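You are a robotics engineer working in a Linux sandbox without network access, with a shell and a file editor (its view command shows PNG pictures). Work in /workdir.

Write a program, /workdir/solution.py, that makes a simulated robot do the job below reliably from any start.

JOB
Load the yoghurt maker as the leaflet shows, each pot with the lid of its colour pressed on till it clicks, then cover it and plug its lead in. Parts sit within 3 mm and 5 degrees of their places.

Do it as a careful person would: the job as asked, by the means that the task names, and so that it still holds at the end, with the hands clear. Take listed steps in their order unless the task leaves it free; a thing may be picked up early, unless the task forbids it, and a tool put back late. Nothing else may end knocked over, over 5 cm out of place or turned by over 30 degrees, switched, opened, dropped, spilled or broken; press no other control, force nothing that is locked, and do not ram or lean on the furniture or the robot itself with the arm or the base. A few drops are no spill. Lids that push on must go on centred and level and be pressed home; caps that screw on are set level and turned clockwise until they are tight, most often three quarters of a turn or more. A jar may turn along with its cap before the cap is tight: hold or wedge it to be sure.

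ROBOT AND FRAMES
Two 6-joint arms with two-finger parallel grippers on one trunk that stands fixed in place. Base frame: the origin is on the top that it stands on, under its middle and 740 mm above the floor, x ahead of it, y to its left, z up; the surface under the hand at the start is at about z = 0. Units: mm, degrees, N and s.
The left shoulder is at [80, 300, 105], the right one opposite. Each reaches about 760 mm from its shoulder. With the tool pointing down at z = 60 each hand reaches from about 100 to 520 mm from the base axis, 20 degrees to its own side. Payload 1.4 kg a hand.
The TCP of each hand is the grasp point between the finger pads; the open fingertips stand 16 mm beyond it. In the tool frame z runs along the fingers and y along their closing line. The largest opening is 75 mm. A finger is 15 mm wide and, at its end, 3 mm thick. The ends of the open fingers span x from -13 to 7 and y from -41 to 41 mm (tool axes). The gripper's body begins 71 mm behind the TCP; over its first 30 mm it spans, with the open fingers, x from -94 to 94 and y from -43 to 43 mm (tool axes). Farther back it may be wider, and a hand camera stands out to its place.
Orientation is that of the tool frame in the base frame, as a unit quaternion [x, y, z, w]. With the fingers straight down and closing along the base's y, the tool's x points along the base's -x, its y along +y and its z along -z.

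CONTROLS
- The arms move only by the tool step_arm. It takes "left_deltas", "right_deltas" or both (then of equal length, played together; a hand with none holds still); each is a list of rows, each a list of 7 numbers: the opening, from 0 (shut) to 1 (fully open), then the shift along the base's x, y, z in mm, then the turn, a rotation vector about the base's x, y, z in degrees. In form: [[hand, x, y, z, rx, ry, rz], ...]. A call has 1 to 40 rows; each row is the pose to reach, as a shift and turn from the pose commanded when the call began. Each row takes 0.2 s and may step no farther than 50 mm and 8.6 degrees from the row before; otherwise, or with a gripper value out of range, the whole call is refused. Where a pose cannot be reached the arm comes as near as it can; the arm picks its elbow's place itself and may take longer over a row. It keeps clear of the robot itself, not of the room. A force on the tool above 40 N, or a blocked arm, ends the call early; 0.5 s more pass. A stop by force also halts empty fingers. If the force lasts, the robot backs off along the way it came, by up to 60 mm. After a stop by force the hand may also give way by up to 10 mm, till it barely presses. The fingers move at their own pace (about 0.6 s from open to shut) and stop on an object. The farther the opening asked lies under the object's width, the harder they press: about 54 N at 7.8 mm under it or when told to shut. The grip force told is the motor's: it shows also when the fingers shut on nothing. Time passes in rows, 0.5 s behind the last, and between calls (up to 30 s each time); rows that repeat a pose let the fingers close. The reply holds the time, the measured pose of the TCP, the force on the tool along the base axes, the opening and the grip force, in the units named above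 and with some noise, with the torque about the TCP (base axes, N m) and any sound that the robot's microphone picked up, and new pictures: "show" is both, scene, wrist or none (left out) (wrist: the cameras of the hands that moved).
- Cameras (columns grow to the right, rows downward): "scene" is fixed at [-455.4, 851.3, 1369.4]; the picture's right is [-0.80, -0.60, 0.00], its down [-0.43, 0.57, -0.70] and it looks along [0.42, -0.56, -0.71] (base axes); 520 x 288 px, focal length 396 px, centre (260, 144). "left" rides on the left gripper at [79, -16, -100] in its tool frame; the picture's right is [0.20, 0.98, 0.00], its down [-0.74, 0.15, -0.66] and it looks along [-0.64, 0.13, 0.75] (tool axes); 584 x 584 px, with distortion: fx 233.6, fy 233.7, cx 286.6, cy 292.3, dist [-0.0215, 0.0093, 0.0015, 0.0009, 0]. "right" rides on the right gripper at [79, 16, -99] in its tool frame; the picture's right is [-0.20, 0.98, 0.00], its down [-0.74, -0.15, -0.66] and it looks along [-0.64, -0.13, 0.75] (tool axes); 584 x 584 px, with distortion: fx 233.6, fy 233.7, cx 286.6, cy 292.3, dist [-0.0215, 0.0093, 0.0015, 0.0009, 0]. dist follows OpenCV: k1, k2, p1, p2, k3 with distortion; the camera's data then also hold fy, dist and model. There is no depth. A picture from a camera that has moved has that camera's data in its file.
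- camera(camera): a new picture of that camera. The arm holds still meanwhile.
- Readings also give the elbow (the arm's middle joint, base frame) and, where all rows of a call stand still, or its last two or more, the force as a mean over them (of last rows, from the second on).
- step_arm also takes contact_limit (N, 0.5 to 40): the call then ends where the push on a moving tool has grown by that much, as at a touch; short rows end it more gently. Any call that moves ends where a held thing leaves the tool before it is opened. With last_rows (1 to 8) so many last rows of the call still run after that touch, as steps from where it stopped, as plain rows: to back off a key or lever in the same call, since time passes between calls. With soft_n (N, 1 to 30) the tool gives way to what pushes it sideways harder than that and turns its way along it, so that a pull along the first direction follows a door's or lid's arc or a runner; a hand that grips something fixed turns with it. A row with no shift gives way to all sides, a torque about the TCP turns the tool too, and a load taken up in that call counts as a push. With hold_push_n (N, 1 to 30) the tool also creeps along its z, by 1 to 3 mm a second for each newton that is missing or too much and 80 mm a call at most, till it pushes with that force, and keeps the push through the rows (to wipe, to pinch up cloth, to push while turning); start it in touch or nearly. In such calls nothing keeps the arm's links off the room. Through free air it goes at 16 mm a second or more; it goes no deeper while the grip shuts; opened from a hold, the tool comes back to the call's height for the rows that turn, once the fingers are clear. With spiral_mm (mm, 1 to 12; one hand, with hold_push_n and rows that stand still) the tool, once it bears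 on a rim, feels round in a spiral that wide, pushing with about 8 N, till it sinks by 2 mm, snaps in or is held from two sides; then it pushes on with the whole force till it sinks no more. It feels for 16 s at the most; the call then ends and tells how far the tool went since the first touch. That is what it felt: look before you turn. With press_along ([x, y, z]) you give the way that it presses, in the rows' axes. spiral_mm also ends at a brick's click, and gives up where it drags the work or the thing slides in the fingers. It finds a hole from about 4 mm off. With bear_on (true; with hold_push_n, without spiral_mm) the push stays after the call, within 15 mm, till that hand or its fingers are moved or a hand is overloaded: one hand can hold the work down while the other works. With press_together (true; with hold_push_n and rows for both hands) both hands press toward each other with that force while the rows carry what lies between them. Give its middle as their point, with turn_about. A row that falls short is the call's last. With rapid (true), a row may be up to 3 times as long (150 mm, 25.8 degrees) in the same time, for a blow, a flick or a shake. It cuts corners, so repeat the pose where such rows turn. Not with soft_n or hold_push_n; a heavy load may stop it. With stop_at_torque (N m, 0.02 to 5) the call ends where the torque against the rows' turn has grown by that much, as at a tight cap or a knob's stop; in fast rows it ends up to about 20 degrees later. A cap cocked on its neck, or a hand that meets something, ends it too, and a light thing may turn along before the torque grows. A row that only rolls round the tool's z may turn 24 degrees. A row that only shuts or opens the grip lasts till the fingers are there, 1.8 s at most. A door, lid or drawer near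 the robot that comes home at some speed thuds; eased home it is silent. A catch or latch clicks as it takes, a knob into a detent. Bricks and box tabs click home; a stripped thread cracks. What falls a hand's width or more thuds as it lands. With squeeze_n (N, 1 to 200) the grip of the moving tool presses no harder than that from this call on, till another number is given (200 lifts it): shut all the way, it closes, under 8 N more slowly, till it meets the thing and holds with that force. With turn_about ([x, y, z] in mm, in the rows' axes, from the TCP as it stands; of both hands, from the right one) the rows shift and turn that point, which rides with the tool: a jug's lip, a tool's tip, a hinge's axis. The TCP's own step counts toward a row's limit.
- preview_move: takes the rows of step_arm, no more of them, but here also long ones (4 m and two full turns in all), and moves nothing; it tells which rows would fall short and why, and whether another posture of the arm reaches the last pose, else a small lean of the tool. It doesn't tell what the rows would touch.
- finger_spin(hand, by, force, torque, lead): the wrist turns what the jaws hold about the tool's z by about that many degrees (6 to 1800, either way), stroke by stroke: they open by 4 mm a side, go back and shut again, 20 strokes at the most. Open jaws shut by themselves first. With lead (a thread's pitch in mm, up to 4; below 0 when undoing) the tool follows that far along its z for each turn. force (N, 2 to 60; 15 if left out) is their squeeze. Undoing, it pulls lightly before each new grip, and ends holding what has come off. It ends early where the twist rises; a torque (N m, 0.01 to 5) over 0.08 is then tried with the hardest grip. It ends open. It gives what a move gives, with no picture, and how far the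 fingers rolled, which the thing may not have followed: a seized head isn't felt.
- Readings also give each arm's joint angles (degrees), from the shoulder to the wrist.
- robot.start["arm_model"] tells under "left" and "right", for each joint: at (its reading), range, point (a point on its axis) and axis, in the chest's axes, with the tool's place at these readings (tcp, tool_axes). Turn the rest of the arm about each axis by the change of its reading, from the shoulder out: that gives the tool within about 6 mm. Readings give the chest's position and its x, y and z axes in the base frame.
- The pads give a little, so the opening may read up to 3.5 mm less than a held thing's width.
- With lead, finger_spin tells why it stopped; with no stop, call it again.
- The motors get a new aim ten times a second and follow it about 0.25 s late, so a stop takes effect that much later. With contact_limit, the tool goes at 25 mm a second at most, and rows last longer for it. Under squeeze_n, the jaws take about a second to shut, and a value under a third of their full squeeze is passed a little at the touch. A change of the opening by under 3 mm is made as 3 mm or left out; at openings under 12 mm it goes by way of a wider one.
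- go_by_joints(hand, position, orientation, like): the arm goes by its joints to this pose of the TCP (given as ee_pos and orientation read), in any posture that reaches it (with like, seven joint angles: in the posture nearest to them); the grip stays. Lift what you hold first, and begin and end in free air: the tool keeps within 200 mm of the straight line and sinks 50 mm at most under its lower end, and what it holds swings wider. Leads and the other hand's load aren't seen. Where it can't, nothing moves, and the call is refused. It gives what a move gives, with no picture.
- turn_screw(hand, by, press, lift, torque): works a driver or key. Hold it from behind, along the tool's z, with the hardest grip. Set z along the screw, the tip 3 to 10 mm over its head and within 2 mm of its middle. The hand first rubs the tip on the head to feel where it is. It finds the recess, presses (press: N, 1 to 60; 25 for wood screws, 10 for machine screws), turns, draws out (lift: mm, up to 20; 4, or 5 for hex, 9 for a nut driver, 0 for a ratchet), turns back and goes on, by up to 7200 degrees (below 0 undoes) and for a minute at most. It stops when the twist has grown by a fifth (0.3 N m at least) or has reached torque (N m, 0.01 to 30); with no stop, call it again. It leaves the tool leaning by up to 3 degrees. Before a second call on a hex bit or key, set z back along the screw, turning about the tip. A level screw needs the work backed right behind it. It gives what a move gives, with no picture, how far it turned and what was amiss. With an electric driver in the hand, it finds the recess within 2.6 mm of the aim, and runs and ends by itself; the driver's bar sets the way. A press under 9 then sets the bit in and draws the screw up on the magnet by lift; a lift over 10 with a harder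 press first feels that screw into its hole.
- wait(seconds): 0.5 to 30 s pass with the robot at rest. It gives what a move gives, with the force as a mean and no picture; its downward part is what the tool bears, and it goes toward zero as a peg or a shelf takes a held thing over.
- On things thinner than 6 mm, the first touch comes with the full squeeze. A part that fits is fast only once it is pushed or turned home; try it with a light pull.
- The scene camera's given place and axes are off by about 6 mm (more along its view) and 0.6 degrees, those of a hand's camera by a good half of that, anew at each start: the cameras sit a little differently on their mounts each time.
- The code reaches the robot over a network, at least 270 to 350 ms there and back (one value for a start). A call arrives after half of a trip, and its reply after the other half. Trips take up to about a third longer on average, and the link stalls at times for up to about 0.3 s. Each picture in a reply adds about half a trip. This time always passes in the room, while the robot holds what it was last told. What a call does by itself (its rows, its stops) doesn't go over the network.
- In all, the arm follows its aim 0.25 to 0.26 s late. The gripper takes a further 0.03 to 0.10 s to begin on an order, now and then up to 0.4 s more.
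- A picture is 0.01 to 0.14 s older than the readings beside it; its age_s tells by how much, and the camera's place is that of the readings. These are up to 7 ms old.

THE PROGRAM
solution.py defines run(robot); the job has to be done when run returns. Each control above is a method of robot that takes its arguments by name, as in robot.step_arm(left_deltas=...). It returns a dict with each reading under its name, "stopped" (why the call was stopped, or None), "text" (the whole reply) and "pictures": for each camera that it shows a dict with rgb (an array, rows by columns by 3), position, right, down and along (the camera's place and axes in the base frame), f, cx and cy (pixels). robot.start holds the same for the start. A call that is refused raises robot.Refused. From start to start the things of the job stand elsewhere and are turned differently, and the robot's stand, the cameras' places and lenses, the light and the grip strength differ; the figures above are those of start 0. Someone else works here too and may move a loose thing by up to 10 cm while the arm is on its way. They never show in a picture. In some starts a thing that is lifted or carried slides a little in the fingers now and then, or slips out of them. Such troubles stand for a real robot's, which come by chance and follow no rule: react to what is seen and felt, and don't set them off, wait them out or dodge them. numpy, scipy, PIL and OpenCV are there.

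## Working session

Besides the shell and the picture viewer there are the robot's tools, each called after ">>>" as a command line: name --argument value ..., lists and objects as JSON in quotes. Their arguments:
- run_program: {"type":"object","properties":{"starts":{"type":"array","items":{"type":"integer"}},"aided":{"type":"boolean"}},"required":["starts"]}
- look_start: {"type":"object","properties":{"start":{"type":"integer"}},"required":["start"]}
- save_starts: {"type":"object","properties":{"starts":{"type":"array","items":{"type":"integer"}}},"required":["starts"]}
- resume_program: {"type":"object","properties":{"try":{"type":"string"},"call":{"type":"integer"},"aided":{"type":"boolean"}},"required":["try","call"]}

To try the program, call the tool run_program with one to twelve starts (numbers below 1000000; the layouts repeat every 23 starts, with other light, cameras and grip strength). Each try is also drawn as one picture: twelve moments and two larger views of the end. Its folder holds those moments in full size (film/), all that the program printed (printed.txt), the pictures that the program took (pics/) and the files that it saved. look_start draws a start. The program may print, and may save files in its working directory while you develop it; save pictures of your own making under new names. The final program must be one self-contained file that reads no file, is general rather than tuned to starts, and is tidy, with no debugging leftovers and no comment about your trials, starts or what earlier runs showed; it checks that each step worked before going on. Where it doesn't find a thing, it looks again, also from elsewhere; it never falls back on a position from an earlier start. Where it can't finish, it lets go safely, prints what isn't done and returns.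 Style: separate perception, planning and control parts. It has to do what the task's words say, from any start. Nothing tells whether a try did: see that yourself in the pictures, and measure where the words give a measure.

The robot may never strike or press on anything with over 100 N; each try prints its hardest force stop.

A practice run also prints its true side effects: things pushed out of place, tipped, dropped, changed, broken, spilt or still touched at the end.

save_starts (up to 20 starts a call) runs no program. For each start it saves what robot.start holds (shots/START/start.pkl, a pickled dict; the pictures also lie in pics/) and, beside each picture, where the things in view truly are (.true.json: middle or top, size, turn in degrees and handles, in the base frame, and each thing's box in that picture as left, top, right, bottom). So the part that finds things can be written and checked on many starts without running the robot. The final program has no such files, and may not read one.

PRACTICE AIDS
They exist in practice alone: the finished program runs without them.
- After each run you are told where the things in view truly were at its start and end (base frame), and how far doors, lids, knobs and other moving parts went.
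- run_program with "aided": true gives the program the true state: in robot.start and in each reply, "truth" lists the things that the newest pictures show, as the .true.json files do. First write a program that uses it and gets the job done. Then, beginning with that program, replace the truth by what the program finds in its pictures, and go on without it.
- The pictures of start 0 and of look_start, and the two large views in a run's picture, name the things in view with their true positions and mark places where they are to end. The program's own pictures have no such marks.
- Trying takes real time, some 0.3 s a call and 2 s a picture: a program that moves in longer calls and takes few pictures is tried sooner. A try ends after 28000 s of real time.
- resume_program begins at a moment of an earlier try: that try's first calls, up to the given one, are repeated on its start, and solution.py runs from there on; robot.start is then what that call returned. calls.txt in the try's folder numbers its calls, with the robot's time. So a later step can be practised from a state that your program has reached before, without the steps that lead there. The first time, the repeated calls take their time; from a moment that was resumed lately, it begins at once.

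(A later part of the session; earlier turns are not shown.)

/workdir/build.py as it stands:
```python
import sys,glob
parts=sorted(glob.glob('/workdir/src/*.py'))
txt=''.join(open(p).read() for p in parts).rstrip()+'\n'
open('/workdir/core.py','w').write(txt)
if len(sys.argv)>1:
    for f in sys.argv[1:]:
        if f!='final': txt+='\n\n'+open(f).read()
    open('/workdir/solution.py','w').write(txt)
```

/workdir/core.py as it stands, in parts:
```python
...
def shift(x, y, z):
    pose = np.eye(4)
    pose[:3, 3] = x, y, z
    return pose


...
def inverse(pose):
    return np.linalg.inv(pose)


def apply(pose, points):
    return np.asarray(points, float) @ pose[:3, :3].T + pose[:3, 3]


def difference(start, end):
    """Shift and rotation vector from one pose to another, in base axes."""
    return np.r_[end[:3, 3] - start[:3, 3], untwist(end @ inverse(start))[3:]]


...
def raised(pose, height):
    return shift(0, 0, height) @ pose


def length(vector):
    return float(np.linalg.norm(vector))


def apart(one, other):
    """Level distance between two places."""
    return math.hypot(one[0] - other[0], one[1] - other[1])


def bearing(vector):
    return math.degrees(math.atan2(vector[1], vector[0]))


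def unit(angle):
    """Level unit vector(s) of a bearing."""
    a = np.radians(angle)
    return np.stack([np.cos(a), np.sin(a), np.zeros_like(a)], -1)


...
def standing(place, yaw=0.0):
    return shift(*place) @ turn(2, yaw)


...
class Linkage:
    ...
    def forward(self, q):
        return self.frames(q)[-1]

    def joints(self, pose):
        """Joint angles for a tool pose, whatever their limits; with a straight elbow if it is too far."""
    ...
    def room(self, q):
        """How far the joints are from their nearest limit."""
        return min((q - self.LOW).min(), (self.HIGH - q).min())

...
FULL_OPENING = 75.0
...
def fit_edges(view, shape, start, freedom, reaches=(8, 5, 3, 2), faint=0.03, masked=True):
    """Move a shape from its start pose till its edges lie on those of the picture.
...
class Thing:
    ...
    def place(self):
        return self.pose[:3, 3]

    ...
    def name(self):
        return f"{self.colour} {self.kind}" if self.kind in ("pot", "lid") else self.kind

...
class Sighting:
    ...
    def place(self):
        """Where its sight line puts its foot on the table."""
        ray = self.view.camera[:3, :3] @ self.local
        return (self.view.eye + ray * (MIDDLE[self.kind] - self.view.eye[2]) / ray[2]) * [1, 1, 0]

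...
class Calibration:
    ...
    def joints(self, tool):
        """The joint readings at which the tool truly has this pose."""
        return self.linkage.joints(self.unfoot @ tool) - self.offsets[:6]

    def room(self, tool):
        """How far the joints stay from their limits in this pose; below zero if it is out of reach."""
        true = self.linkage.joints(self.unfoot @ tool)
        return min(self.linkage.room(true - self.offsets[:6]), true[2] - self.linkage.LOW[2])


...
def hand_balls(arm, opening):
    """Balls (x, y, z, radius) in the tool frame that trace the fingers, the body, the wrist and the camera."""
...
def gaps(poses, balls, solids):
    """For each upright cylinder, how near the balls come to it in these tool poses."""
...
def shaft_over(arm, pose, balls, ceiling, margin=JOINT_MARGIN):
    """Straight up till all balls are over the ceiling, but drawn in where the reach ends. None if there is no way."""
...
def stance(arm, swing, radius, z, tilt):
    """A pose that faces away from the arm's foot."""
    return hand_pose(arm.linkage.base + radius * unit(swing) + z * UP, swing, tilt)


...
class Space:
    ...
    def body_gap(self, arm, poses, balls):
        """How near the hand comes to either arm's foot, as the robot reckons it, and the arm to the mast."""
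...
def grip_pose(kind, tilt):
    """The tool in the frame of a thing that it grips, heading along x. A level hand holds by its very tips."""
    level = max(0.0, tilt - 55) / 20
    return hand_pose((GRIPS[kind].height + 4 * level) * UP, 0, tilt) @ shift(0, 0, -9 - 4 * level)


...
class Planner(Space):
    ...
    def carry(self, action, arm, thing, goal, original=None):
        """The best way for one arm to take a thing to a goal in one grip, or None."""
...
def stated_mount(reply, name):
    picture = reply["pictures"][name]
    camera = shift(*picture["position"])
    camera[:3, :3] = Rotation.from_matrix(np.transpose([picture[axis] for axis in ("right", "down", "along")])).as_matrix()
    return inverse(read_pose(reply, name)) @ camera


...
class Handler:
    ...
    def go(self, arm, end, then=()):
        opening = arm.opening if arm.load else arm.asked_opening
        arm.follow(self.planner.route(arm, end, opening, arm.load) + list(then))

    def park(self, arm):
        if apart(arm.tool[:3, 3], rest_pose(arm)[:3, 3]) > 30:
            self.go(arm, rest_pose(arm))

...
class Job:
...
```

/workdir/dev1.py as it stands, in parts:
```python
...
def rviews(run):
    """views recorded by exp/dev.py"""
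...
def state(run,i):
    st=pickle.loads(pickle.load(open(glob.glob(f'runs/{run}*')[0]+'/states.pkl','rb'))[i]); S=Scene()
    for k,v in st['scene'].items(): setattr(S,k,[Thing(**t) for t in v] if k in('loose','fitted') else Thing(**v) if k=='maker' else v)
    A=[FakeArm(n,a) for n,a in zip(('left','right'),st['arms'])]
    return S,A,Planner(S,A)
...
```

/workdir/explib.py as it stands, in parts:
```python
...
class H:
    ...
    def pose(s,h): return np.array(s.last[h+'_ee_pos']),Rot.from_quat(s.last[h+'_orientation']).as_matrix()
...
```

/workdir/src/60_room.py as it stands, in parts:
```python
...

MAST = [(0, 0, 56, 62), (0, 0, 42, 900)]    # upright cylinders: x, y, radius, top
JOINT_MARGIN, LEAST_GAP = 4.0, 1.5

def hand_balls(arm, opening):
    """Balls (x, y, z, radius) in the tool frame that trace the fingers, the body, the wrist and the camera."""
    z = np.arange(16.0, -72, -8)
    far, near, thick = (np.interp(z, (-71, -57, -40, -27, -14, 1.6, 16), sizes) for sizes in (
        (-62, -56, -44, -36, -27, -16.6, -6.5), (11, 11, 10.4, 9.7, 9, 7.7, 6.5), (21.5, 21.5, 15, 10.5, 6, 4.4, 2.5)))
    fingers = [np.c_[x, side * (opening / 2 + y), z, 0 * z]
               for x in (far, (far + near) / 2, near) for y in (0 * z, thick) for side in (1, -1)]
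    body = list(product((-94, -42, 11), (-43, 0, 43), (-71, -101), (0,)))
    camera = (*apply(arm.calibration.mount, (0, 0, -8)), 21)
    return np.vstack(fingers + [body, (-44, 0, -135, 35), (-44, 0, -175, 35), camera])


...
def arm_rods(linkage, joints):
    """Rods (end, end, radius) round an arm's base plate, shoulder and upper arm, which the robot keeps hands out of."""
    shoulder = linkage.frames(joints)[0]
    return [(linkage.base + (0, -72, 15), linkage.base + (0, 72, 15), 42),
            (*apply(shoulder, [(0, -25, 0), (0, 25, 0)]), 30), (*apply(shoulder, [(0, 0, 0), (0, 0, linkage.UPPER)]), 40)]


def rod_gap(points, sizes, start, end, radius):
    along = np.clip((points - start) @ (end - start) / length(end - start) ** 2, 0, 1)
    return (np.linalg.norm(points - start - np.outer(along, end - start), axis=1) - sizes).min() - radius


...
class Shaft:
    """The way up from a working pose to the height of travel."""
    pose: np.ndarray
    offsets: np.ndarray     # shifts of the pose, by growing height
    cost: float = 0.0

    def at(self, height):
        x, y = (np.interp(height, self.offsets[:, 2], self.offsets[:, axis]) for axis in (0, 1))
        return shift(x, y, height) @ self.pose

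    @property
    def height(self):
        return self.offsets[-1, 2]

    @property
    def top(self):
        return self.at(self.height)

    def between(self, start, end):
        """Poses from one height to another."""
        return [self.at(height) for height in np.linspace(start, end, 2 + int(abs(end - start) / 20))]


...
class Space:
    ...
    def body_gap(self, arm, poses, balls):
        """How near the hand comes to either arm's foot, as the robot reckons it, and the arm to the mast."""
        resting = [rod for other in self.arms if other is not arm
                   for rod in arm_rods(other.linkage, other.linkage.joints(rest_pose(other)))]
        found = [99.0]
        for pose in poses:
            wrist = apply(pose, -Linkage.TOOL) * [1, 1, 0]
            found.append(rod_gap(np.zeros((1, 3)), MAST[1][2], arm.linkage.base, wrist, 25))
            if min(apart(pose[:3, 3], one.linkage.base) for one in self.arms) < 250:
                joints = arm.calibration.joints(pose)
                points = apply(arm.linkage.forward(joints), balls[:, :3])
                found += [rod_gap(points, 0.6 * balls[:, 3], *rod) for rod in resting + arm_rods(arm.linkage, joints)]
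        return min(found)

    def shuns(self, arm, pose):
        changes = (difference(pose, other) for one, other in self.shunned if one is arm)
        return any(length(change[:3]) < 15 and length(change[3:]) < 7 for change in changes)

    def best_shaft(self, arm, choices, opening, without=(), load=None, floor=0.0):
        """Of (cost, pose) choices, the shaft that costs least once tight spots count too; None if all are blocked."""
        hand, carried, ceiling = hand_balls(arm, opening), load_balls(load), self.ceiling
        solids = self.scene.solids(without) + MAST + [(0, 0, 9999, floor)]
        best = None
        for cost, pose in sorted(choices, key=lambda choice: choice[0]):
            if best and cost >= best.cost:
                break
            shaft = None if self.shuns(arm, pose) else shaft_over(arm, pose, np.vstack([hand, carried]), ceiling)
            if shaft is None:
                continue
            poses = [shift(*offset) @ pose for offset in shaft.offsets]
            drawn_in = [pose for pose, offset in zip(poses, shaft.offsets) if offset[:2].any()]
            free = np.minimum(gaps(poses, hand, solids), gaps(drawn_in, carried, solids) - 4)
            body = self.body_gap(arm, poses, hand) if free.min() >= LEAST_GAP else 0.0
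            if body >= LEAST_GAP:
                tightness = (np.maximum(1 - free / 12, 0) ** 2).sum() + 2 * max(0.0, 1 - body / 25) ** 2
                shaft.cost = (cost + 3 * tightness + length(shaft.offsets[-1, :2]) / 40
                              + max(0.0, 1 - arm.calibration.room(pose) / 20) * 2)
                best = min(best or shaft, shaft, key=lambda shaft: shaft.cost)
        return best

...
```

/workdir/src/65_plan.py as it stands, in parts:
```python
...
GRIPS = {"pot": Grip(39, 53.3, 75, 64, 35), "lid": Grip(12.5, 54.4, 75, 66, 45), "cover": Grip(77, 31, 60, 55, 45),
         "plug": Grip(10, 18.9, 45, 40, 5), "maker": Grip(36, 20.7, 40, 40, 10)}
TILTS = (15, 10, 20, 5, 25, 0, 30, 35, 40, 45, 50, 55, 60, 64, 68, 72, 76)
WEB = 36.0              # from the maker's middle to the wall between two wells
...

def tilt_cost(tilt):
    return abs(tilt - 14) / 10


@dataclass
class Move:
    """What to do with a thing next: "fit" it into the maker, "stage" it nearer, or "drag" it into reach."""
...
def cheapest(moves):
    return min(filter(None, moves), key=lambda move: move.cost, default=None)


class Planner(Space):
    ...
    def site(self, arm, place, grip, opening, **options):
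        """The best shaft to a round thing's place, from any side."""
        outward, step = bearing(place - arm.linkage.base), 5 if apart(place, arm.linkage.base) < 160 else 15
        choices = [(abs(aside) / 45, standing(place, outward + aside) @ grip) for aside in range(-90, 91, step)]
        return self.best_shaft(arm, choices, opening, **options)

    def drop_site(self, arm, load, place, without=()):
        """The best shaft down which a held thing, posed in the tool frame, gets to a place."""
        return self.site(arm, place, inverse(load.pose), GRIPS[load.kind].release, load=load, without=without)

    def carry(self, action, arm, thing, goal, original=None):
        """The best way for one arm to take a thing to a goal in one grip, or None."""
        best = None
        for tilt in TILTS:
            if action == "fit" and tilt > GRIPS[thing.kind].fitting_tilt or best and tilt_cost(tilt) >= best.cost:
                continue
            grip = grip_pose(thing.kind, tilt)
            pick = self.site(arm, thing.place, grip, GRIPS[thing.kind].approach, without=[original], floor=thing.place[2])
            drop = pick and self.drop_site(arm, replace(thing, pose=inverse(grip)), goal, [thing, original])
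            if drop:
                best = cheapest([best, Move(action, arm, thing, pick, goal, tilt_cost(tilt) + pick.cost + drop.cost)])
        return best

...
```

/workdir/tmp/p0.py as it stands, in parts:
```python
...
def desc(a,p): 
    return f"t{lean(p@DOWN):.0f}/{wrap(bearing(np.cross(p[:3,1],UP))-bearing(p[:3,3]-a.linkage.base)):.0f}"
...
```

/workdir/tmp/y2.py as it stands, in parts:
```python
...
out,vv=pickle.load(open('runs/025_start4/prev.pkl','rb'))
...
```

```bash
cd /workdir && cat > tmp/z6.py <<'EOF'
from dev1 import *
V=rviews('026_start21')
for n in sorted(V):
    if n>608 and n<628: print(n,[(t.place,round(t.error,1),round(t.support,1)) for t in V[n].scene.loose if t.kind=='cover'],[t['centre'] for t in V[n].truth if t['name'].endswith('cover')])
v=V[611]; c=[t for t in V[613].scene.loose if t.kind=='cover'][0]
f=fit_edges(v,c.edges,c.pose,[12,12,12,0,0,0],(16,10,6,4,3,2,2)); print(f.pose[:3,3],f.share)
S,A,P=state('026_start21',16); a=A[0]; c=[t for t in S.loose if t.kind=='cover'][0]
for z in (0,5,10):
  for x in range(800,835,3):
    c.pose=standing((x,283,z)); m=P.carry('stage',a,c,c.place); print(z,x,m and (desc(a,m.pick.pose),round(m.cost,1)),end='; ')
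  print()
EOF
./py tmp/z6.py; cat tmp/p0.py
```

```text
609 [(array([825.87, 280.18,   0.  ]), np.float64(10.5), np.float64(2.5))] [[813.0, 287.0, 42.0]]
611 [(array([825.87, 280.18,   0.  ]), np.float64(10.5), np.float64(2.5))] [[813.0, 287.0, 42.0]]
613 [(array([826.31, 286.51,   0.  ]), np.float64(8.8), np.float64(2.7))] [[813.0, 287.0, 42.0]]
615 [(array([826.31, 286.51,   0.  ]), np.float64(8.8), np.float64(3.0))] [[813.0, 287.0, 42.0]]
617 [(array([826.31, 286.51,   0.  ]), np.float64(8.8), np.float64(3.2))] [[813.0, 287.0, 42.0]]
619 [(array([826.31, 286.51,   0.  ]), np.float64(8.8), np.float64(3.4))] [[813.0, 287.0, 42.0]]
621 [(array([826.31, 286.51,   0.  ]), np.float64(8.8), np.float64(3.4))] [[813.0, 287.0, 42.0]]
623 [(array([826.31, 286.51,   0.  ]), np.float64(8.8), np.float64(3.4))] [[813.0, 287.0, 42.0]]
625 [(array([826.31, 286.51,   0.  ]), np.float64(8.8), np.float64(3.4))] [[813.0, 287.0, 42.0]]
[810.66 285.89   5.36] 0.8103448275862069
0 800 ('t72/0', np.float64(10.3)); 0 803 ('t72/0', np.float64(11.9)); 0 806 None; 0 809 None; 0 812 None; 0 815 None; 0 818 None; 0 821 None; 0 824 None; 0 827 None; 0 830 None; 0 833 None; 
5 800 ('t72/0', np.float64(10.6)); 5 803 ('t72/0', np.float64(12.1)); 5 806 None; 5 809 None; 5 812 None; 5 815 None; 5 818 None; 5 821 None; 5 824 None; 5 827 None; 5 830 None; 5 833 None; 
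10 800 ('t72/0', np.float64(11.0)); 10 803 None; 10 806 None; 10 809 None; 10 812 None; 10 815 None; 10 818 None; 10 821 None; 10 824 None; 10 827 None; 10 830 None; 10 833 None; 
from dev1 import *
sys.path.insert(0,'tmp'); from lay import layout
ex=pickle.load(open('runs/011_start1/cal.pkl','rb'))
OFF=np.array(eval(os.environ.get('OFF','0,0,0')),float)
class FA:
    def __init__(s,n):
        s.name=n; s.linkage=Linkage(n); s.calibration=Calibration(s.linkage); s.calibration.mount=ex['mount'][n=='right']; s.tool=stance(s,-60*s.linkage.side,190,175,3)
CO=dict(quince='yellow',damson='purple',plain='white')
def scene_of(s):
    S=Scene()
    for t in layout(s):
        n=t['name'].split(); P=np.r_[t['centre'][:2],0]+OFF
        if 'maker' in n: S.maker=Thing('maker','white',standing(apply(standing(P,t['yaw']+180),[-9.5,-4.2,0]),t['yaw']+180))
        elif 'lid' in n: S.loose.append(Thing('lid',n[0],standing(P),2,2))
        elif 'pot' in n: S.loose.append(Thing('pot',CO[n[0]],standing(P),2,2))
        elif 'cover' in n: S.loose.append(Thing('cover','green',standing(P),2,2))
    m=S.maker
    pl=standing((227,430,0),180) if s==12 else standing(m.place+(72,186,0),135) if s in(7,9,13,14,21,22) else standing((277,-71 if s in (18,20) else -120,0),180)
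    pl=shift(*OFF)@pl if s not in(7,9,13,14,21,22) else pl
    S.loose.append(Thing('plug','dark',pl,2,2)); S.bare[:]=(GRID[...,0]>0)&(GRID[...,0]<700)&(abs(GRID[...,1])<500)
    return S
def desc(a,p): 
    return f"t{lean(p@DOWN):.0f}/{wrap(bearing(np.cross(p[:3,1],UP))-bearing(p[:3,3]-a.linkage.base)):.0f}"
def sim(s,S=None):
    S=S or scene_of(s); A=[FA('left'),FA('right')]; P=Planner(S,A); out=[]; t0=time.time()
    plug=S.of_kind('plug','dark')[0]
    try: ang=P.maker_turn(plug)
    except Trouble as e: ang=0; out.append('NOTURN')
    out.append(f'turn{ang}')
    n=math.ceil(abs(ang)/45)
    for i in range(n):
        try: m=P.stroke(ang/n); out.append(f's{m.cost:.1f}')
        except Trouble: out.append('NOSTROKE')
        S.maker.pose=S.maker.pose@turn(2,ang/n)
    def go(a,sh,op,load=None):
        try: P.route(a,sh.top,op,load)
        except Trouble: out.append('NOROUTE')
        a.tool=sh.top
    for kind,z,L in (('pot',WELL_FLOOR,LEAFLET),('lid',LID_SEAT,LEAFLET),('cover',DECK,[('green',0)])):
        for c,w in L:
            seat=WELLS[w]+z*UP; goal=apply(S.maker.pose,seat); tag=''
            if not S.of_kind(kind,c): continue
            for k in range(5):
                m=P.next_move([(t,goal) for t in S.of_kind(kind,c)])
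                if m is None: out.append(f'{tag}NONE:{kind}{c}{[t.place[:2] for t in S.of_kind(kind,c)]}'); break
                go(m.arm,m.pick,75)
                if m.action=='drag': m.thing.pose=standing(m.thing.place+.85*(m.goal-m.thing.place)); tag+='D'; continue
                load=replace(m.thing,pose=pose_in_hand(m.pick.pose,m.thing)); S.lifted(m.thing); d=P.drop_site(m.arm,load,m.goal); go(m.arm,d,54,load)
                if m.action=='fit':
                    S.fitted.append(replace(m.thing,pose=standing(seat))); out.append(f'{tag}{lean(m.pick.pose@DOWN):.0f}'+(f'({m.cost:.0f})' if m.cost>7 else '')); break
                m.thing.pose=standing(m.goal); S.loose.append(m.thing); tag+=f'{m.arm.name[0]}{lean(m.pick.pose@DOWN):.0f}>'
        out.append('|')
    m=P.plugging(plug,S.maker.pose); out.append(f'plug {m.arm.name[0]} {desc(m.arm,m.pick.pose)} c{m.cost:.1f}' if m else 'NOPLUG')
    print(s,' '.join(out),f'{time.time()-t0:.0f}s',flush=True)
if __name__=='__main__':
    for s in map(int,sys.argv[1:]): sim(s)
```

```bash
cd /workdir && cat > tmp/z7.py <<'EOF'
from dev1 import *
S,A,P=state('026_start21',16); a=A[0]; c=[t for t in S.loose if t.kind=='cover'][0]
print(a.calibration.mount[:3,3],a.calibration.offsets)
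c.pose=standing((808,283,0))
for t in (72,74,76,78,80,82):
    pose=standing(c.place,bearing(c.place-a.linkage.base))@grip_pose('cover',t); hb=hand_balls(a,60)
    sh=shaft_over(a,pose,hb,P.ceiling)
    print(t,a.calibration.joints(pose).round(1),round(a.calibration.room(pose),1),gaps([pose],hb,c.solids+[(0,0,9999,0)]),sh and sh.offsets[[1,2,3,-1]].round(0).tolist(),sh and gaps([shift(*o)@pose for o in sh.offsets],hb,c.solids))
EOF
./py tmp/z7.py; cat exp/e11.py | head -50; cat tmp/lay.py | head -20
```

```text
[ 74.57 -15.56 -91.77] [ 0.87 -0.22 -0.31 -0.87  2.39 -1.05 -8.41 -0.5  -0.33  0.   -0.15]
72 [ 0.4 79.7 14.1 15.7 87.5  1. ] -1.2 [ 2.51 12.11 14.03 17.64] None None
74 [ 0.4 74.5 26.3  6.7 87.5  1. ] 11.0 [ 1.36 12.67 14.03 13.66] [[0.0, 0.0, 12.0], [-4.0, 0.0, 23.0], [-8.0, 0.0, 35.0], [-28.0, 1.0, 105.0]] [ 1.36 12.67 14.03]
76 [ 0.4 71.2 34.6 -0.3 87.5  1. ] 19.3 [ 0.07 13.22 14.02  9.7 ] [[0.0, 0.0, 11.0], [0.0, 0.0, 22.0], [0.0, 0.0, 33.0], [-24.0, 1.0, 109.0]] [ 0.07 13.22 14.02]
78 [ 0.4 69.3 40.1 -5.9 87.5  1. ] 24.8 [-1.36 13.74 14.02  5.79] [[0.0, 0.0, 11.0], [0.0, 0.0, 23.0], [0.0, 0.0, 34.0], [-20.0, 0.0, 113.0]] [-1.36 13.74 14.02]
80 [  0.4  68.1  44.4 -10.9  87.5   1. ] 29.1 [-2.94 14.25 14.01  1.91] [[0.0, 0.0, 12.0], [0.0, 0.0, 23.0], [0.0, 0.0, 35.0], [-12.0, 0.0, 116.0]] [-2.94 14.25 14.01]
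82 [  0.4  67.3  47.8 -15.6  87.5   1.1] 32.5 [-4.67 14.74 14.01 -1.93] [[0.0, 0.0, 11.0], [0.0, 0.0, 22.0], [0.0, 0.0, 33.0], [-8.0, 0.0, 120.0]] [-4.67 14.74 14.01]
def touch(a,n=20,step=3,lag=4):
    z0=a.aim[2,3]-a.read[2,3]
    for k in range(n):
        a.send([raised(a.aim,-step)]*2)
        if z0-(a.aim[2,3]-a.read[2,3])>lag: break
def run(robot):
    r,L,R,ex,M,near=resume(robot,'/workdir/runs/019_start21/cal.pkl')
    try:
        a=L; K=np.array([814,286,7.]); u=unit(bearing(K-a.linkage.base)); t=76
        def at(p,z,t=t): g=hand_pose([0,0,0],bearing(u),t); return shift(*(np.r_[p[:2],z]-apply(g,[0,0,12])))@g
        jmove(a,cyl(a,0,300,190,30)); jmove(a,cyl(a,0,560,170,50),True); a.set_opening(55)
        jmove(a,at(K-60*u,140),True); print(notes(a),a.joints); a.follow(line(a.tool,at(K-30*u,95)),look=True); a.settle(at(K-30*u,88))
        for d in (15,5,0): a.nudge(at(K-d*u,85),look=True); st(a,d); print(a.joints,tru(r,'cover',K))
        a.set_opening(0,look=True); st(a,'grip'); print(tru(r,'cover',K))
        a.nudge(at(K-8*u,97),look=True); st(a); print(tru(r,'cover',K))
        a.nudge(at(K-40*u,110),look=True); st(a); print(tru(r,'cover',K))
        a.nudge(at(K-140*u+[0,80,0],110),look=True); st(a); print(tru(r,'cover',K))
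        a.nudge(at(K-140*u+[0,80,0],82)); st(a); a.set_opening(60,look=True); print(tru(r,'cover',K)); a.follow(line(a.tool,raised(a.tool,70)))
        a.set_opening(0); P=np.array([400,480,0]); u=unit(bearing(P-a.linkage.base))
        for t in (55,70):
            jmove(a,at(P,190,t)); a.follow(line(a.tool,at(P,40+(t-55)*1.9,t))); touch(a,lag=5); print(t,(a.tool@a.calibration.mount)[:3,3],apply(a.tool,[0,0,16]),a.force,notes(a))
    finally: r.save(ex)
from dev1 import *
def layout(s):
    T={}
    for k in (s,s+23):
        for f in glob.glob(f'shots/{k}/pics/*.true.json'):
            d=json.load(open(f))
            for t in (d if isinstance(d,list) else d.get('things',d)): T[(t['name'],tuple(np.round(np.array(t['centre'][:2])/30)))]=t
        if len(T)>=18: break
    return list(T.values())
if __name__=='__main__':
  for s in range(23):
    T=layout(s); g=lambda n:[t for t in T if n in t['name']]
    m=g('maker')[0]; c=apply(standing(m['centre'],m['yaw']+180),[-9.5,-4.2,0]); 
    print(s,'maker',np.round(c[:2]),'sock',wrap(m['yaw']+180),'cover',g('cover')[0]['centre'][:2],'plug',[(t['centre'][:2],t['yaw']) for t in g('plug')][:1],'lead',[t.get('corners',[0,0])[:2] for t in g('black lead')][:1])
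```

```bash
cd /workdir && cat > tmp/z8.py <<'EOF'
from dev1 import *
for s in (0,1,4,7,9,12,21,23,30,44):
    try: o=pickle.load(open(f'shots/{s}/start.pkl','rb'))
    except Exception as e: continue
    print(s,[stated_mount(o,h)[:3,3].round(1) for h in('left','right')],o['pictures']['left']['f'])
for s in (0,4,7,8,9,12,21):
    S,A,P=state(f'026_start{s}',2); print(s,[a.calibration.mount[:3,3].round(1) for a in A],[a.calibration.offsets[:7].round(1) for a in A])
EOF
./py tmp/z8.py; cat exp/e13.py | head -40; cat tmp/y3.py | head -60
```

```text
0 [array([ 78.1, -16.5, -98.8]), array([ 79.2,  16.1, -99.5])] 233.6
1 [array([ 79. , -15.8, -99. ]), array([ 78.4,  16.2, -99.6])] 233.6
4 [array([ 78.8, -17.2, -99. ]), array([ 79.3,  16.6, -99.4])] 233.6
7 [array([ 79.3, -15.4, -98.9]), array([ 78.6,  16. , -99.2])] 233.6
9 [array([ 78.1, -16.6, -98.5]), array([ 79.1,  15.5, -99.8])] 233.6
12 [array([ 78.3, -16.1, -98.7]), array([ 79.5,  16.1, -99.2])] 233.6
21 [array([ 78.2, -15.9, -98.5]), array([ 78.6,  15.7, -99.7])] 233.6
23 [array([ 79.6, -17. , -99.1]), array([ 79.2,  16.9, -99.4])] 233.6
30 [array([ 79.1, -17.2, -98.6]), array([ 80.2,  16.5, -98.8])] 233.6
0 [array([ 79. , -16.7, -97.2]), array([  81.6,   22.1, -102.3])] [array([ 0.3,  0.4, -0.2,  0.2, -0.3, -1.9,  0.8]), array([ 0.4,  0.1, -0.1,  0. ,  0.4, -2.9, -0.8])]
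4 [array([ 79. , -14.5, -99.8]), array([  77.2,   13.6, -101. ])] [array([-0. ,  0.1, -0. ,  1.4,  0.7,  1.3, -0.4]), array([-0.1,  0.1,  0.1,  1.2, -1.4, -1.5,  0.4])]
7 [array([ 77.2, -14.2, -95.4]), array([  85. ,   19.4, -100.9])] [array([-0. ,  0.1,  0.3,  2.5, -1.3,  1.6,  2.1]), array([ 0.2,  0. ,  0.1,  1.5,  0.1, -2.6, -2.1])]
8 [array([ 79.6, -17.2, -97.3]), array([ 78.9,  23. , -98.4])] [array([ 0.6,  0. , -0.3, -0.6,  0.5, -1. , -1.2]), array([ 0.4,  0.2, -0. ,  1. ,  1.6, -3.3,  1.2])]
9 [array([ 82. , -12.7, -99.7]), array([  83.3,   18.4, -104.5])] [array([-0.1,  0.2,  0.1,  2.2, -0.2,  3.7,  4.3]), array([ 0.3, -0.1, -0.1, -0.7,  0.1, -0.3, -4.3])]
12 [array([ 76.9, -13. , -96.2]), array([ 80.3,  16.3, -96.9])] [array([-0. ,  0.1,  0.1,  3.3, -0.5,  3.9,  0.4]), array([-0. ,  0.3,  0.3,  3. , -0.9, -0.2, -0.4])]
21 [array([ 74.6, -15.6, -91.8]), array([ 79.9,  14.9, -98.3])] [array([ 0.9, -0.2, -0.3, -0.9,  2.4, -1.1, -8.4]), array([-0. ,  0.3,  0.2,  3. ,  0.4,  1.7,  8.4])]
import pickle
def run(robot):
    J=Job(robot); L,R=J.arms; H=J.handler; rng=np.random.default_rng(1); out=[]
    def trial(a,o,tag,gen,n):
        k=0
        while k<n:
            pose=gen()
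            if a.calibration.room(pose)<3: continue
            b=hand_balls(a,75); 
            if apply(pose,b[:,:3])[:,2].min()<2: continue
            g=gaps([pose],b,FIXTURES).min()
            if not -38<g<22: continue
            k+=1
            r=robot.preview_move(**{a.name+'_deltas':[[1.0,*map(float,difference(a.aim,pose))]]})
            out.append((tag,a.name,pose,o.joints,a.calibration.mount,r['text']))
        print(tag,sum('every row' in x[-1] for x in out[-n:]),n)
    def hz(): return rng.choice([12.5,39,rng.uniform(40,140)])
    def own(a): return lambda:(lambda s:standing(a.linkage.base+rng.uniform(100,185)*unit(s)+hz()*UP,s+rng.uniform(-100,100))@hand_pose((0,0,9),0,rng.uniform(-8,30)))(rng.uniform(-30,30))
    def near(a,c,r0,r1,s0,s1,t1,sd): 
        def f():
            P=np.array(c)+rng.uniform(r0,r1)*unit(rng.uniform(s0,s1)); return hand_pose(P+(hz()+7)*UP,bearing(P-a.linkage.base)+rng.uniform(-sd,sd),rng.uniform(0,t1))
        return f
    H.park(L); H.go(R,stance(R,0,230,160,5)); trial(R,L,'ownR',own(R),320)
    H.go(R,stance(R,65,250,160,10)); trial(R,L,'mastR',near(R,(0,0,0),85,160,-85,70,45,90),160)
    H.go(R,stance(R,70,420,160,35)); trial(R,L,'otherR',near(R,(60,300,0),90,150,-80,20,62,45),200)
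    H.park(R); H.go(L,stance(L,0,230,160,5)); trial(L,R,'ownL',own(L),120)
    H.go(L,stance(L,-70,420,160,35)); trial(L,R,'otherL',near(L,(60,-300,0),90,150,-25,80,62,45),160)
    H.go(L,hand_pose((260,100,130),-150,55)); v=L.view()
    pickle.dump((out,(v.picture,v.mount,v.tool,v.opening)),open('prev.pkl','wb'))
exec(open('tmp/y2.py').read().split("def gap(")[0])
def gap(p,X,parts=False):
    ok,P,R,B,S,_=X; R=R.copy(); R[-1]=p[7]; R[-3:-1]=p[9]; sh=S[:,:3,3]
    box=np.linalg.norm(np.maximum(np.abs(P-B[:,None])-p[[0,1,2]],0),axis=2)
    g=np.array([(box-R).min(1)-p[3],(seg(P,sh-p[4]*S[:,:3,1],sh+p[4]*S[:,:3,1])-R).min(1)-p[5],(seg(P,sh,sh+264*S[:,:3,2])-R).min(1)-p[6]])
    return g if parts else g.min(0)
for t in (('own','other'),):
    X=[arrs(k) for k in t]
    p0=np.array([36,100,20,15,12,46,44,14,0.,35])
    def loss(p): return sum(np.logaddexp(0,-np.where(x[0],1,-1)*gap(p,x)/2).sum() for x in X)+(((p-p0)/15)**2).sum()
    r=minimize(loss,p0,method='Powell',options=dict(maxfev=1500)); p=r.x; print(t,p.round(1),r.fun)
    for x in X:
        g=gap(p,x); print('  false free',np.sort(g[~x[0]])[::-1][:14].round(),' false blocked',np.sort(g[x[0]])[:14].round(), np.bincount(gap(p,x,1).argmin(0)[~x[0]]))
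        for i in np.argsort(np.where(x[0],-99,g))[::-1][:6]:
            d=x[5][i]; print('     ',d[0],gap(p,x,1)[:,i].round(),(d[7][:3,3]-d[4]).round(),round(lean(d[7]@DOWN)),round(bearing(np.cross(d[7][:3,1],UP))),d[6][55:120])
```

```bash
cd /workdir && python3 - <<'EOF'
import re
def sub(f,a,b,n=1):
    s=open(f).read(); assert s.count(a)>=1,(f,a); open(f,'w').write(s.replace(a,b) if n==0 else s.replace(a,b,n))
f='src/60_room.py'
sub(f,'''MAST = [(0, 0, 56, 62), (0, 0, 42, 900)]    # upright cylinders: x, y, radius, top
''','''MAST = [(0, 0, 56, 48), (0, 0, 30, 900)]        # upright cylinders: x, y, radius, top
MAST_GUARD = [(0, 0, 56, 62), (0, 0, 42, 900)]  # what the robot keeps hands out of
''')
sub(f,'''    camera = (*apply(arm.calibration.mount, (0, 0, -8)), 21)
    return np.vstack(fingers + [body, (-44, 0, -135, 35), (-44, 0, -175, 35), camera])''','''    return np.vstack(fingers + [body, (-44, 0, -135, 35), (-44, 0, -175, 35), (84, 17 * arm.linkage.side, -105, 21)])''')
sub(f,'''    cost: float = 0.0

    def at''','''    cost: float = 0.0
    opening: float = FULL_OPENING   # of the fingers, for which there is room in it

    def at''')
sub(f,'''        """How near the hand comes to either arm's foot, as the robot reckons it, and the arm to the mast."""''','''        """How near the hand comes to the mast and the arms' feet, and the arm to the mast, as the robot reckons it."""''')
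sub(f,'''MAST[1][2], arm.linkage.base, wrist, 25))
            if min(apart(pose[:3, 3], one.linkage.base) for one in self.arms) < 250:
                joints = arm.calibration.joints(pose)
                points = apply(arm.linkage.forward(joints), balls[:, :3])
                found += [rod_gap(points, 0.6 * balls[:, 3], *rod) for rod in resting + arm_rods(arm.linkage, joints)]
        return min(found)

    def shuns(self, arm, pose):
        changes = (difference(pose, other) for one, other in self.shunned if one is arm)
        return any(length(change[:3]) < 15 and length(change[3:]) < 7 for change in changes)
''','''MAST_GUARD[1][2], arm.linkage.base, wrist, 25))
            if pose[0, 3] < 310:
                joints = arm.calibration.joints(pose)
                read = arm.linkage.forward(joints)
                points = apply(read, balls[:, :3])
                found += [rod_gap(points, 0.6 * balls[:, 3], *rod) for rod in resting + arm_rods(arm.linkage, joints)]
                found.append(gaps([read], balls, MAST_GUARD).min())
        return min(found)

    def failures(self, arm, pose):
        """How often a pose like this one has turned out not to work."""
        changes = (difference(pose, other) for one, other in self.shunned if one is arm)
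        return sum(length(change[:3]) < 15 and length(change[3:]) < 7 for change in changes)
''')
sub(f,'''            shaft = None if self.shuns(arm, pose) else shaft_over(arm, pose, np.vstack([hand, carried]), ceiling)
''','''            shaft = shaft_over(arm, pose, np.vstack([hand, carried]), ceiling)
''')
sub(f,'''                shaft.cost = (cost + 3 * tightness + length(shaft.offsets[-1, :2]) / 40
                              + max(0.0, 1 - arm.calibration.room(pose) / 20) * 2)''','''                shaft.opening = opening
                shaft.cost = (cost + 3 * tightness + length(shaft.offsets[-1, :2]) / 40
                              + 2 * max(0.0, 1 - arm.calibration.room(pose) / 20) + 6 * self.failures(arm, pose))''')
f='src/65_plan.py'
sub(f,"60, 64, 68, 72, 76)","60, 64, 68, 72, 76, 79)")
sub(f,'''        for tilt in TILTS:
            if action == "fit" and tilt > GRIPS[thing.kind].fitting_tilt or best and tilt_cost(tilt) >= best.cost:
                continue
            grip = grip_pose(thing.kind, tilt)
            pick = self.site(arm, thing.place, grip, GRIPS[thing.kind].approach, without=[original], floor=thing.place[2])
            drop = pick and self.drop_site(arm, replace(thing, pose=inverse(grip)), goal, [thing, original])
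            if drop:
                best = cheapest([best, Move(action, arm, thing, pick, goal, tilt_cost(tilt) + pick.cost + drop.cost)])
        return best''','''        for opening, tilt in product((sizes.approach, sizes.release), TILTS):
            cost = abs(tilt - 14) / 10 + 3 * (opening < sizes.approach)
            if action == "fit" and tilt > sizes.fitting_tilt or best and cost >= best.cost:
                continue
            grip = grip_pose(thing.kind, tilt)
            pick = self.site(arm, thing.place, grip, opening, without=[thing, original], floor=thing.place[2])
            drop = pick and self.drop_site(arm, replace(thing, pose=inverse(grip)), goal, [thing, original])
            if drop:
                best = cheapest([best, Move(action, arm, thing, pick, goal, cost + pick.cost + drop.cost)])
        return best''')
sub(f,'''or None."""
        best = None
''','''or None."""
        best, sizes = None, GRIPS[thing.kind]
''')
sub(f,'''def tilt_cost(tilt):
    return abs(tilt - 14) / 10


''','')
EOF
grep -n "without" src/65_plan.py | head -20
```

```text
54:    def drop_site(self, arm, load, place, without=()):
56:        return self.site(arm, place, inverse(load.pose), GRIPS[load.kind].release, load=load, without=without)
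66:            pick = self.site(arm, thing.place, grip, opening, without=[thing, original], floor=thing.place[2])
105:        pick = self.best_shaft(arm, choices, 0, without=[thing])
123:    def plugging(self, plug, maker, without=()):
140:            pick = room > 1 and self.best_shaft(arm, [(0.0, plug.pose @ grip)], GRIPS["plug"].approach, without,
164:        pick = self.best_shaft(arm, choices, GRIPS["maker"].approach, without=[maker])
```

```bash
cd /workdir && cat > tmp/ed.py <<'EOF'
def sub(f,a,b,n=1):
    import glob
    f=glob.glob(f'/workdir/src/{f}*')[0]
    s=open(f).read(); assert s.count(a)>=1,(f,a); open(f,'w').write(s.replace(a,b) if n==0 else s.replace(a,b,n))
EOF
PYTHONPATH=tmp python3 - <<'EOF'
from ed import sub
sub('65','grip, opening, without=[thing, original], floor','grip, opening, without=[original], floor')
sub('65','3 * (opening < sizes.approach)','2 * (opening < sizes.approach)')
EOF
cat > tmp/z9.py <<'EOF'
from dev1 import *
S,A,P=state('026_start8',9); a=A[1]; S.loose=[]
from multiprocessing import Pool
def f(arg):
    kind,c,ang=arg; out=[]
    for r in (95,105,115,125,140):
        t=Thing(kind,'yellow',standing(np.array(c)+r*unit(ang))); S.loose=[t]
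        m=cheapest(P.carry('stage',b,t,np.array([380.,0,0])) for b in A if apart(b.linkage.base,t.place)<420)
        out.append(f'{m.arm.name[0]}{desc(m.arm,m.pick.pose):8s}{"n" if m.pick.opening<70 else " "}c{m.cost:2.0f} g{P.body_gap(m.arm,[m.pick.pose],hand_balls(m.arm,m.pick.opening)):2.0f}' if m else '-'*18)
    return f'{kind} {c} {ang:4d} '+' | '.join(out)
args=[(k,(60,-300,0),x) for k in('lid','pot') for x in (-70,-54,-30,0,30,55,75)]+[(k,(0,0,0),x) for k in('lid','pot') for x in (-80,-55,-25,0,60)]
with Pool(2) as p: print('\n'.join(p.map(f,args)))
EOF
time ./py tmp/z9.py
```

```text
lid (60, -300, 0)  -70 ------------------ | ------------------ | rt5/55    c10 g 2 | rt10/56   c 7 g 8 | rt10/56   c 5 g17
lid (60, -300, 0)  -54 ------------------ | ------------------ | rt5/55    c10 g 2 | rt10/56   c 7 g 9 | rt15/56   c 4 g21
lid (60, -300, 0)  -30 rt5/-30   c 9 g 5 | rt5/-35   c 7 g10 | rt5/-35   c 6 g20 | rt10/-35  c 4 g20 | rt15/-30  c 4 g23
lid (60, -300, 0)    0 rt5/-30   c 9 g 4 | rt5/-35   c 8 g10 | rt10/-30  c 6 g11 | rt10/-35  c 4 g20 | rt15/-30  c 4 g23
lid (60, -300, 0)   30 rt5/-30   c 9 g 4 | rt5/-35   c 8 g10 | rt10/-30  c 6 g11 | rt10/-35  c 4 g20 | rt15/-30  c 4 g23
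lid (60, -300, 0)   55 rt5/-30   c 9 g 4 | rt5/-30   c 8 g 8 | rt10/-30  c 5 g11 | rt10/-35  c 4 g20 | rt15/-30  c 4 g23
lid (60, -300, 0)   75 ------------------ | rt0/-25   c12 g 3 | rt15/-25  c 8 g 4 | rt10/-30  c 7 g 8 | rt10/-30  c 4 g18
pot (60, -300, 0)  -70 ------------------ | rt5/50    c10 g 3 | rt10/51   c 6 g 5 | rt15/51   c 4 g 7 | rt15/56   c 2 g20
pot (60, -300, 0)  -54 ------------------ | rt5/50    c10 g 2 | rt15/-25  c 6 g 2 | rt15/-25  c 3 g10 | rt15/-30  c 1 g23
pot (60, -300, 0)  -30 rt10/-20  c 6 g 5 | rt10/-25  c 4 g10 | rt15/-31  c 3 g11 | rt15/-31  c 1 g19 | rt15/-30  c 1 g27
pot (60, -300, 0)    0 rt10/-20  c 6 g 5 | rt10/-25  c 4 g10 | rt15/-31  c 3 g11 | rt15/-31  c 1 g19 | rt15/-30  c 1 g27
pot (60, -300, 0)   30 rt10/-20  c 6 g 6 | rt10/-25  c 4 g10 | rt15/-31  c 3 g11 | rt15/-31  c 1 g19 | rt15/-30  c 1 g27
pot (60, -300, 0)   55 rt10/-20  c 5 g 6 | rt10/-25  c 4 g11 | rt15/-31  c 3 g11 | rt15/-31  c 1 g19 | rt15/-30  c 1 g27
pot (60, -300, 0)   75 rt10/-20  c 6 g 5 | rt15/-26  c 4 g 5 | rt15/-25  c 3 g 9 | rt15/-31  c 2 g14 | rt15/-30  c 1 g24
lid (0, 0, 0)  -80 rt35/-15  c 6 g20 | rt30/-15  c 6 g18 | rt25/-15  c 5 g17 | rt20/-15  c 5 g17 | rt15/46   c 4 g19
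lid (0, 0, 0)  -55 rt35/46   c 7 g21 | rt30/46   c 6 g20 | rt25/31   c 5 g21 | rt20/30   c 4 g20 | rt15/-15  c 3 g22
lid (0, 0, 0)  -25 rt35/61   c 7 g21 | rt30/76   c 7 g21 | lt15/90   c 6 g16 | lt15/-30  c 4 g17 | rt15/0    c 3 g27
lid (0, 0, 0)    0 lt35/-76  c 8 g20 | lt25/-91  c 7 g17 | lt15/-15  c 6 g 9 | lt15/-15  c 4 g19 | lt15/0    c 3 g26
lid (0, 0, 0)   60 lt30/-31  c 6 g16 | lt25/-31  c 6 g16 | lt20/-30  c 5 g17 | lt15/-30  c 4 g18 | lt15/30   c 4 g29
pot (0, 0, 0)  -80 rt35/-15  c 3 g20 | rt30/-15  c 2 g18 | rt30/-15  c 2 g24 | rt20/-15  c 2 g17 | rt15/-15  c 1 g18
pot (0, 0, 0)  -55 rt35/31   c 3 g21 | rt30/31   c 2 g21 | rt25/31   c 2 g21 | rt20/30   c 2 g20 | rt15/-15  c 1 g24
pot (0, 0, 0)  -25 rt35/61   c 4 g21 | rt30/76   c 3 g22 | lt15/-30  c 2 g16 | rt15/0    c 1 g19 | rt15/0    c 0 g35
pot (0, 0, 0)    0 lt35/-76  c 4 g20 | rt30/91   c 4 g23 | lt15/-15  c 1 g17 | lt15/0    c 0 g23 | rt15/0    c 0 g31
pot (0, 0, 0)   60 lt35/-31  c 3 g26 | lt30/-31  c 2 g26 | lt25/-31  c 2 g22 | lt15/45   c 1 g26 | lt15/15   c 1 g19
real	2m39.053s
user	5m8.557s
sys	0m0.888s
```

```bash
cd /workdir && cat > exp/e14.py <<'EOF'
import pickle
def run(robot):
    J=Job(robot); L,R=J.arms; H=J.handler; P=J.planner; rng=np.random.default_rng(int(abs(robot.start['left_ee_pos'][1])*10)); out=[]
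    for a,o,n in ((R,L,190),(L,R,70)):
      H.park(o)
      for mid in (-58,58):
        H.go(a,stance(a,mid*a.linkage.side,210,150,5)); k=0
        while k<n:
            s=(mid+rng.uniform(-28,28))*a.linkage.side; kind=rng.choice(['lid','lid','pot'])
            pose=standing(a.linkage.base+rng.uniform(100,160)*unit(s),s+rng.uniform(-95,95))@grip_pose(kind,rng.uniform(0,25))
            up=raised(pose,90); op=rng.choice([75,75,64])
            if min(a.calibration.room(pose),a.calibration.room(up))<2: continue
            g=P.body_gap(a,[pose],hand_balls(a,op))
            if not -12<g<28: continue
            k+=1; far=shift(*(60*unit(s)))@up
            r=robot.preview_move(**{a.name+'_deltas':[[op/75,*map(float,difference(a.aim,p))] for p in (far,up,pose)]})
            out.append((a.name,pose,op,g,r['text']))
    pickle.dump(out,open('prev.pkl','wb'))
EOF
python3 build.py exp/e14.py; cat tmp/y2.py | head -30
```

```text
from dev1 import *
from scipy.optimize import minimize
out,vv=pickle.load(open('runs/025_start4/prev.pkl','rb'))
class A: pass
D=[]
for tag,name,pose,oj,mount,txt in out:
    if 'another posture' in txt: continue
    a=A(); a.calibration=A(); a.calibration.mount=mount; b=hand_balls(a,75); P=apply(pose,b[:,:3]); L=Linkage(name); O=Linkage('left' if name=='right' else 'right')
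    lk,q=(O,oj) if tag.startswith('other') else (L,L.joints(pose)); F=lk.frames(q)
    D.append((tag,'every' in txt,P,b[:,3],lk.base,F[0],txt,pose))
def arrs(t):
    d=[x for x in D if x[0].startswith(t)]
    return np.array([x[1] for x in d]),np.array([x[2] for x in d]),d[0][3],np.array([x[4] for x in d]),np.array([x[5] for x in d]),d
def seg(P,a,b):
    d=(b-a)[:,None]; r=P-a[:,None]; t=np.clip((r*d).sum(2)/np.maximum((d*d).sum(2),1e-9),0,1); return np.linalg.norm(r-t[...,None]*d,axis=2)
def gap(p,X,parts=False):
    ok,P,R,B,S,_=X; R=R.copy(); R[-1]=p[7]; Y=np.array([0,1,0.]); sh=S[:,:3,3]
    g=np.array([(seg(P,B-p[0]*Y-p[8]*UP,B+p[0]*Y-p[8]*UP)-R).min(1)-p[1],(seg(P,B,B+p[2]*UP)-R).min(1)-p[3],(seg(P,sh-p[4]*S[:,:3,1],sh+p[4]*S[:,:3,1])-R).min(1)-p[5],(seg(P,sh,sh+264*S[:,:3,2])-R).min(1)-p[6]])
    return g if parts else g.min(0)
for t in (('own',),('other',),('own','other')):
    X=[arrs(k) for k in t]
    p0=np.array([80,45,60,50,15,48,40,12,0.])
    def loss(p): return sum(np.logaddexp(0,-np.where(x[0],1,-1)*gap(p,x)/2).sum() for x in X)+(((p-p0)/15)**2).sum()
    r=minimize(loss,p0,method='Powell',options=dict(maxfev=1200)); p=r.x; print(t,p.round(1),r.fun)
    for x in X:
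        g=gap(p,x); print('  false free',np.sort(g[~x[0]])[::-1][:14].round(),' false blocked',np.sort(g[x[0]])[:14].round(), np.bincount(gap(p,x,1).argmin(0)[~x[0]]))
X=arrs('mast'); ok,P,R=X[:3]
for i in np.argsort([(np.hypot(*p[:,:2].T)-R).min() for p in P])[::-1]:
    if not ok[i]:
        d=np.hypot(*P[i][:,:2].T)-R; j=d.argmin(); low=P[i][:,2]-R<70
```

>>> run_program --starts '[8,9]' --aided true

```text
start 8: the program ran to its end; ended at 192 s after 526 calls; force stops 0; side effects: none; picture: runs/027_start8/film.png
truly, at the start (base frame, mm): yoghurt maker middle [411.0, -295.0, 26.0], turned -176.0 degrees; plain yoghurt pot middle [533.0, -651.0, 32.0], turned -86.0 degrees; damson yoghurt pot middle [353.0, -511.0, 32.0], turned -98.0 degrees; quince yoghurt pot middle [403.0, -626.0, 32.0], turned -72.0 degrees; damson yoghurt pot middle [131.0, -606.0, 32.0], turned 72.0 degrees; quince yoghurt pot middle [243.0, -659.0, 32.0], turned 65.0 degrees; damson yoghurt pot middle [487.0, -574.0, 32.0], turned -94.0 degrees; quince yoghurt pot middle [452.0, -482.0, 32.0], turned -27.0 degrees; clear cover middle [511.0, 25.0, 42.0], turned -94.0 degrees; white pot lid middle [475.0, 211.0, 8.0], turned 138.0 degrees; purple pot lid middle [340.0, 46.0, 8.0], turned -78.0 degrees; yellow pot lid middle [131.0, -399.0, 8.0], turned 96.0 degrees; purple pot lid middle [182.0, 90.0, 8.0], turned -15.0 degrees; yellow pot lid middle [344.0, 189.0, 8.0], turned 80.0 degrees; cactus middle [645.0, 290.0, 81.0], turned -56.0 degrees; black lead middle [619.0, -43.0, 14.0]
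truly, at the end (base frame, mm): yoghurt maker middle [411.0, -295.0, 26.0], turned -176.0 degrees; plain yoghurt pot middle [533.0, -651.0, 32.0], turned -86.0 degrees; damson yoghurt pot middle [353.0, -511.0, 32.0], turned -98.0 degrees; quince yoghurt pot middle [403.0, -626.0, 32.0], turned -72.0 degrees; damson yoghurt pot middle [131.0, -606.0, 32.0], turned 72.0 degrees; quince yoghurt pot middle [243.0, -659.0, 32.0], turned 65.0 degrees; damson yoghurt pot middle [487.0, -574.0, 32.0], turned -94.0 degrees; quince yoghurt pot middle [452.0, -482.0, 32.0], turned -27.0 degrees; clear cover middle [511.0, 25.0, 42.0], turned -94.0 degrees; white pot lid middle [475.0, 211.0, 8.0], turned 138.0 degrees; purple pot lid middle [126.0, -206.0, 8.0], turned -84.0 degrees; yellow pot lid middle [175.0, -80.0, 8.0], turned -55.0 degrees; purple pot lid middle [340.0, 46.0, 8.0], turned -78.0 degrees; yellow pot lid middle [131.0, -399.0, 8.0], turned 96.0 degrees; yellow pot lid middle [344.0, 189.0, 8.0], turned 80.0 degrees

start 9: the program ran to its end; ended at 214 s after 526 calls; force stops 0; side effects: none; picture: runs/027_start9/film.png
truly, at the start (base frame, mm): yoghurt maker middle [396.0, 110.0, 26.0], turned -135.0 degrees; plain yoghurt pot middle [109.0, 110.0, 32.0], turned -56.0 degrees; damson yoghurt pot middle [291.0, -62.0, 32.0], turned 173.0 degrees; quince yoghurt pot middle [222.0, 211.0, 32.0], turned 41.0 degrees; damson yoghurt pot middle [514.0, -17.0, 32.0], turned -114.0 degrees; quince yoghurt pot middle [138.0, 5.0, 32.0], turned -174.0 degrees; damson yoghurt pot middle [196.0, -99.0, 32.0], turned -152.0 degrees; quince yoghurt pot middle [49.0, -88.0, 32.0], turned -69.0 degrees; clear cover middle [769.0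, 231.0, 42.0], turned -129.0 degrees; white pot lid middle [323.0, 357.0, 8.0], turned 145.0 degrees; purple pot lid middle [579.0, 367.0, 8.0], turned -170.0 degrees; yellow pot lid middle [435.0, 488.0, 8.0], turned 160.0 degrees; purple pot lid middle [494.0, 588.0, 8.0], turned 84.0 degrees; yellow pot lid middle [331.0, -174.0, 8.0], turned 150.0 degrees; purple pot lid middle [664.0, 406.0, 8.0], turned 48.0 degrees; yellow pot lid middle [678.0, 576.0, 8.0], turned -106.0 degrees
truly, at the end (base frame, mm): yoghurt maker middle [396.0, 110.0, 26.0], turned -135.0 degrees; plain yoghurt pot middle [109.0, 110.0, 32.0], turned -56.0 degrees; damson yoghurt pot middle [291.0, -62.0, 32.0], turned 173.0 degrees; quince yoghurt pot middle [222.0, 211.0, 32.0], turned 41.0 degrees; damson yoghurt pot middle [514.0, -17.0, 32.0], turned -114.0 degrees; quince yoghurt pot middle [138.0, 5.0, 32.0], turned -174.0 degrees; damson yoghurt pot middle [196.0, -99.0, 32.0], turned -152.0 degrees; quince yoghurt pot middle [49.0, -88.0, 32.0], turned -69.0 degrees; clear cover middle [769.0, 231.0, 42.0], turned -129.0 degrees; white pot lid middle [323.0, 357.0, 8.0], turned 145.0 degrees; purple pot lid middle [579.0, 367.0, 8.0], turned -170.0 degrees; yellow pot lid middle [435.0, 488.0, 8.0], turned 160.0 degrees; purple pot lid middle [494.0, 588.0, 8.0], turned 84.0 degrees; yellow pot lid middle [331.0, -174.0, 8.0], turned 150.0 degrees; purple pot lid middle [664.0, 406.0, 8.0], turned 48.0 degrees; yellow pot lid middle [678.0, 576.0, 8.0], turned -106.0 degrees
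```

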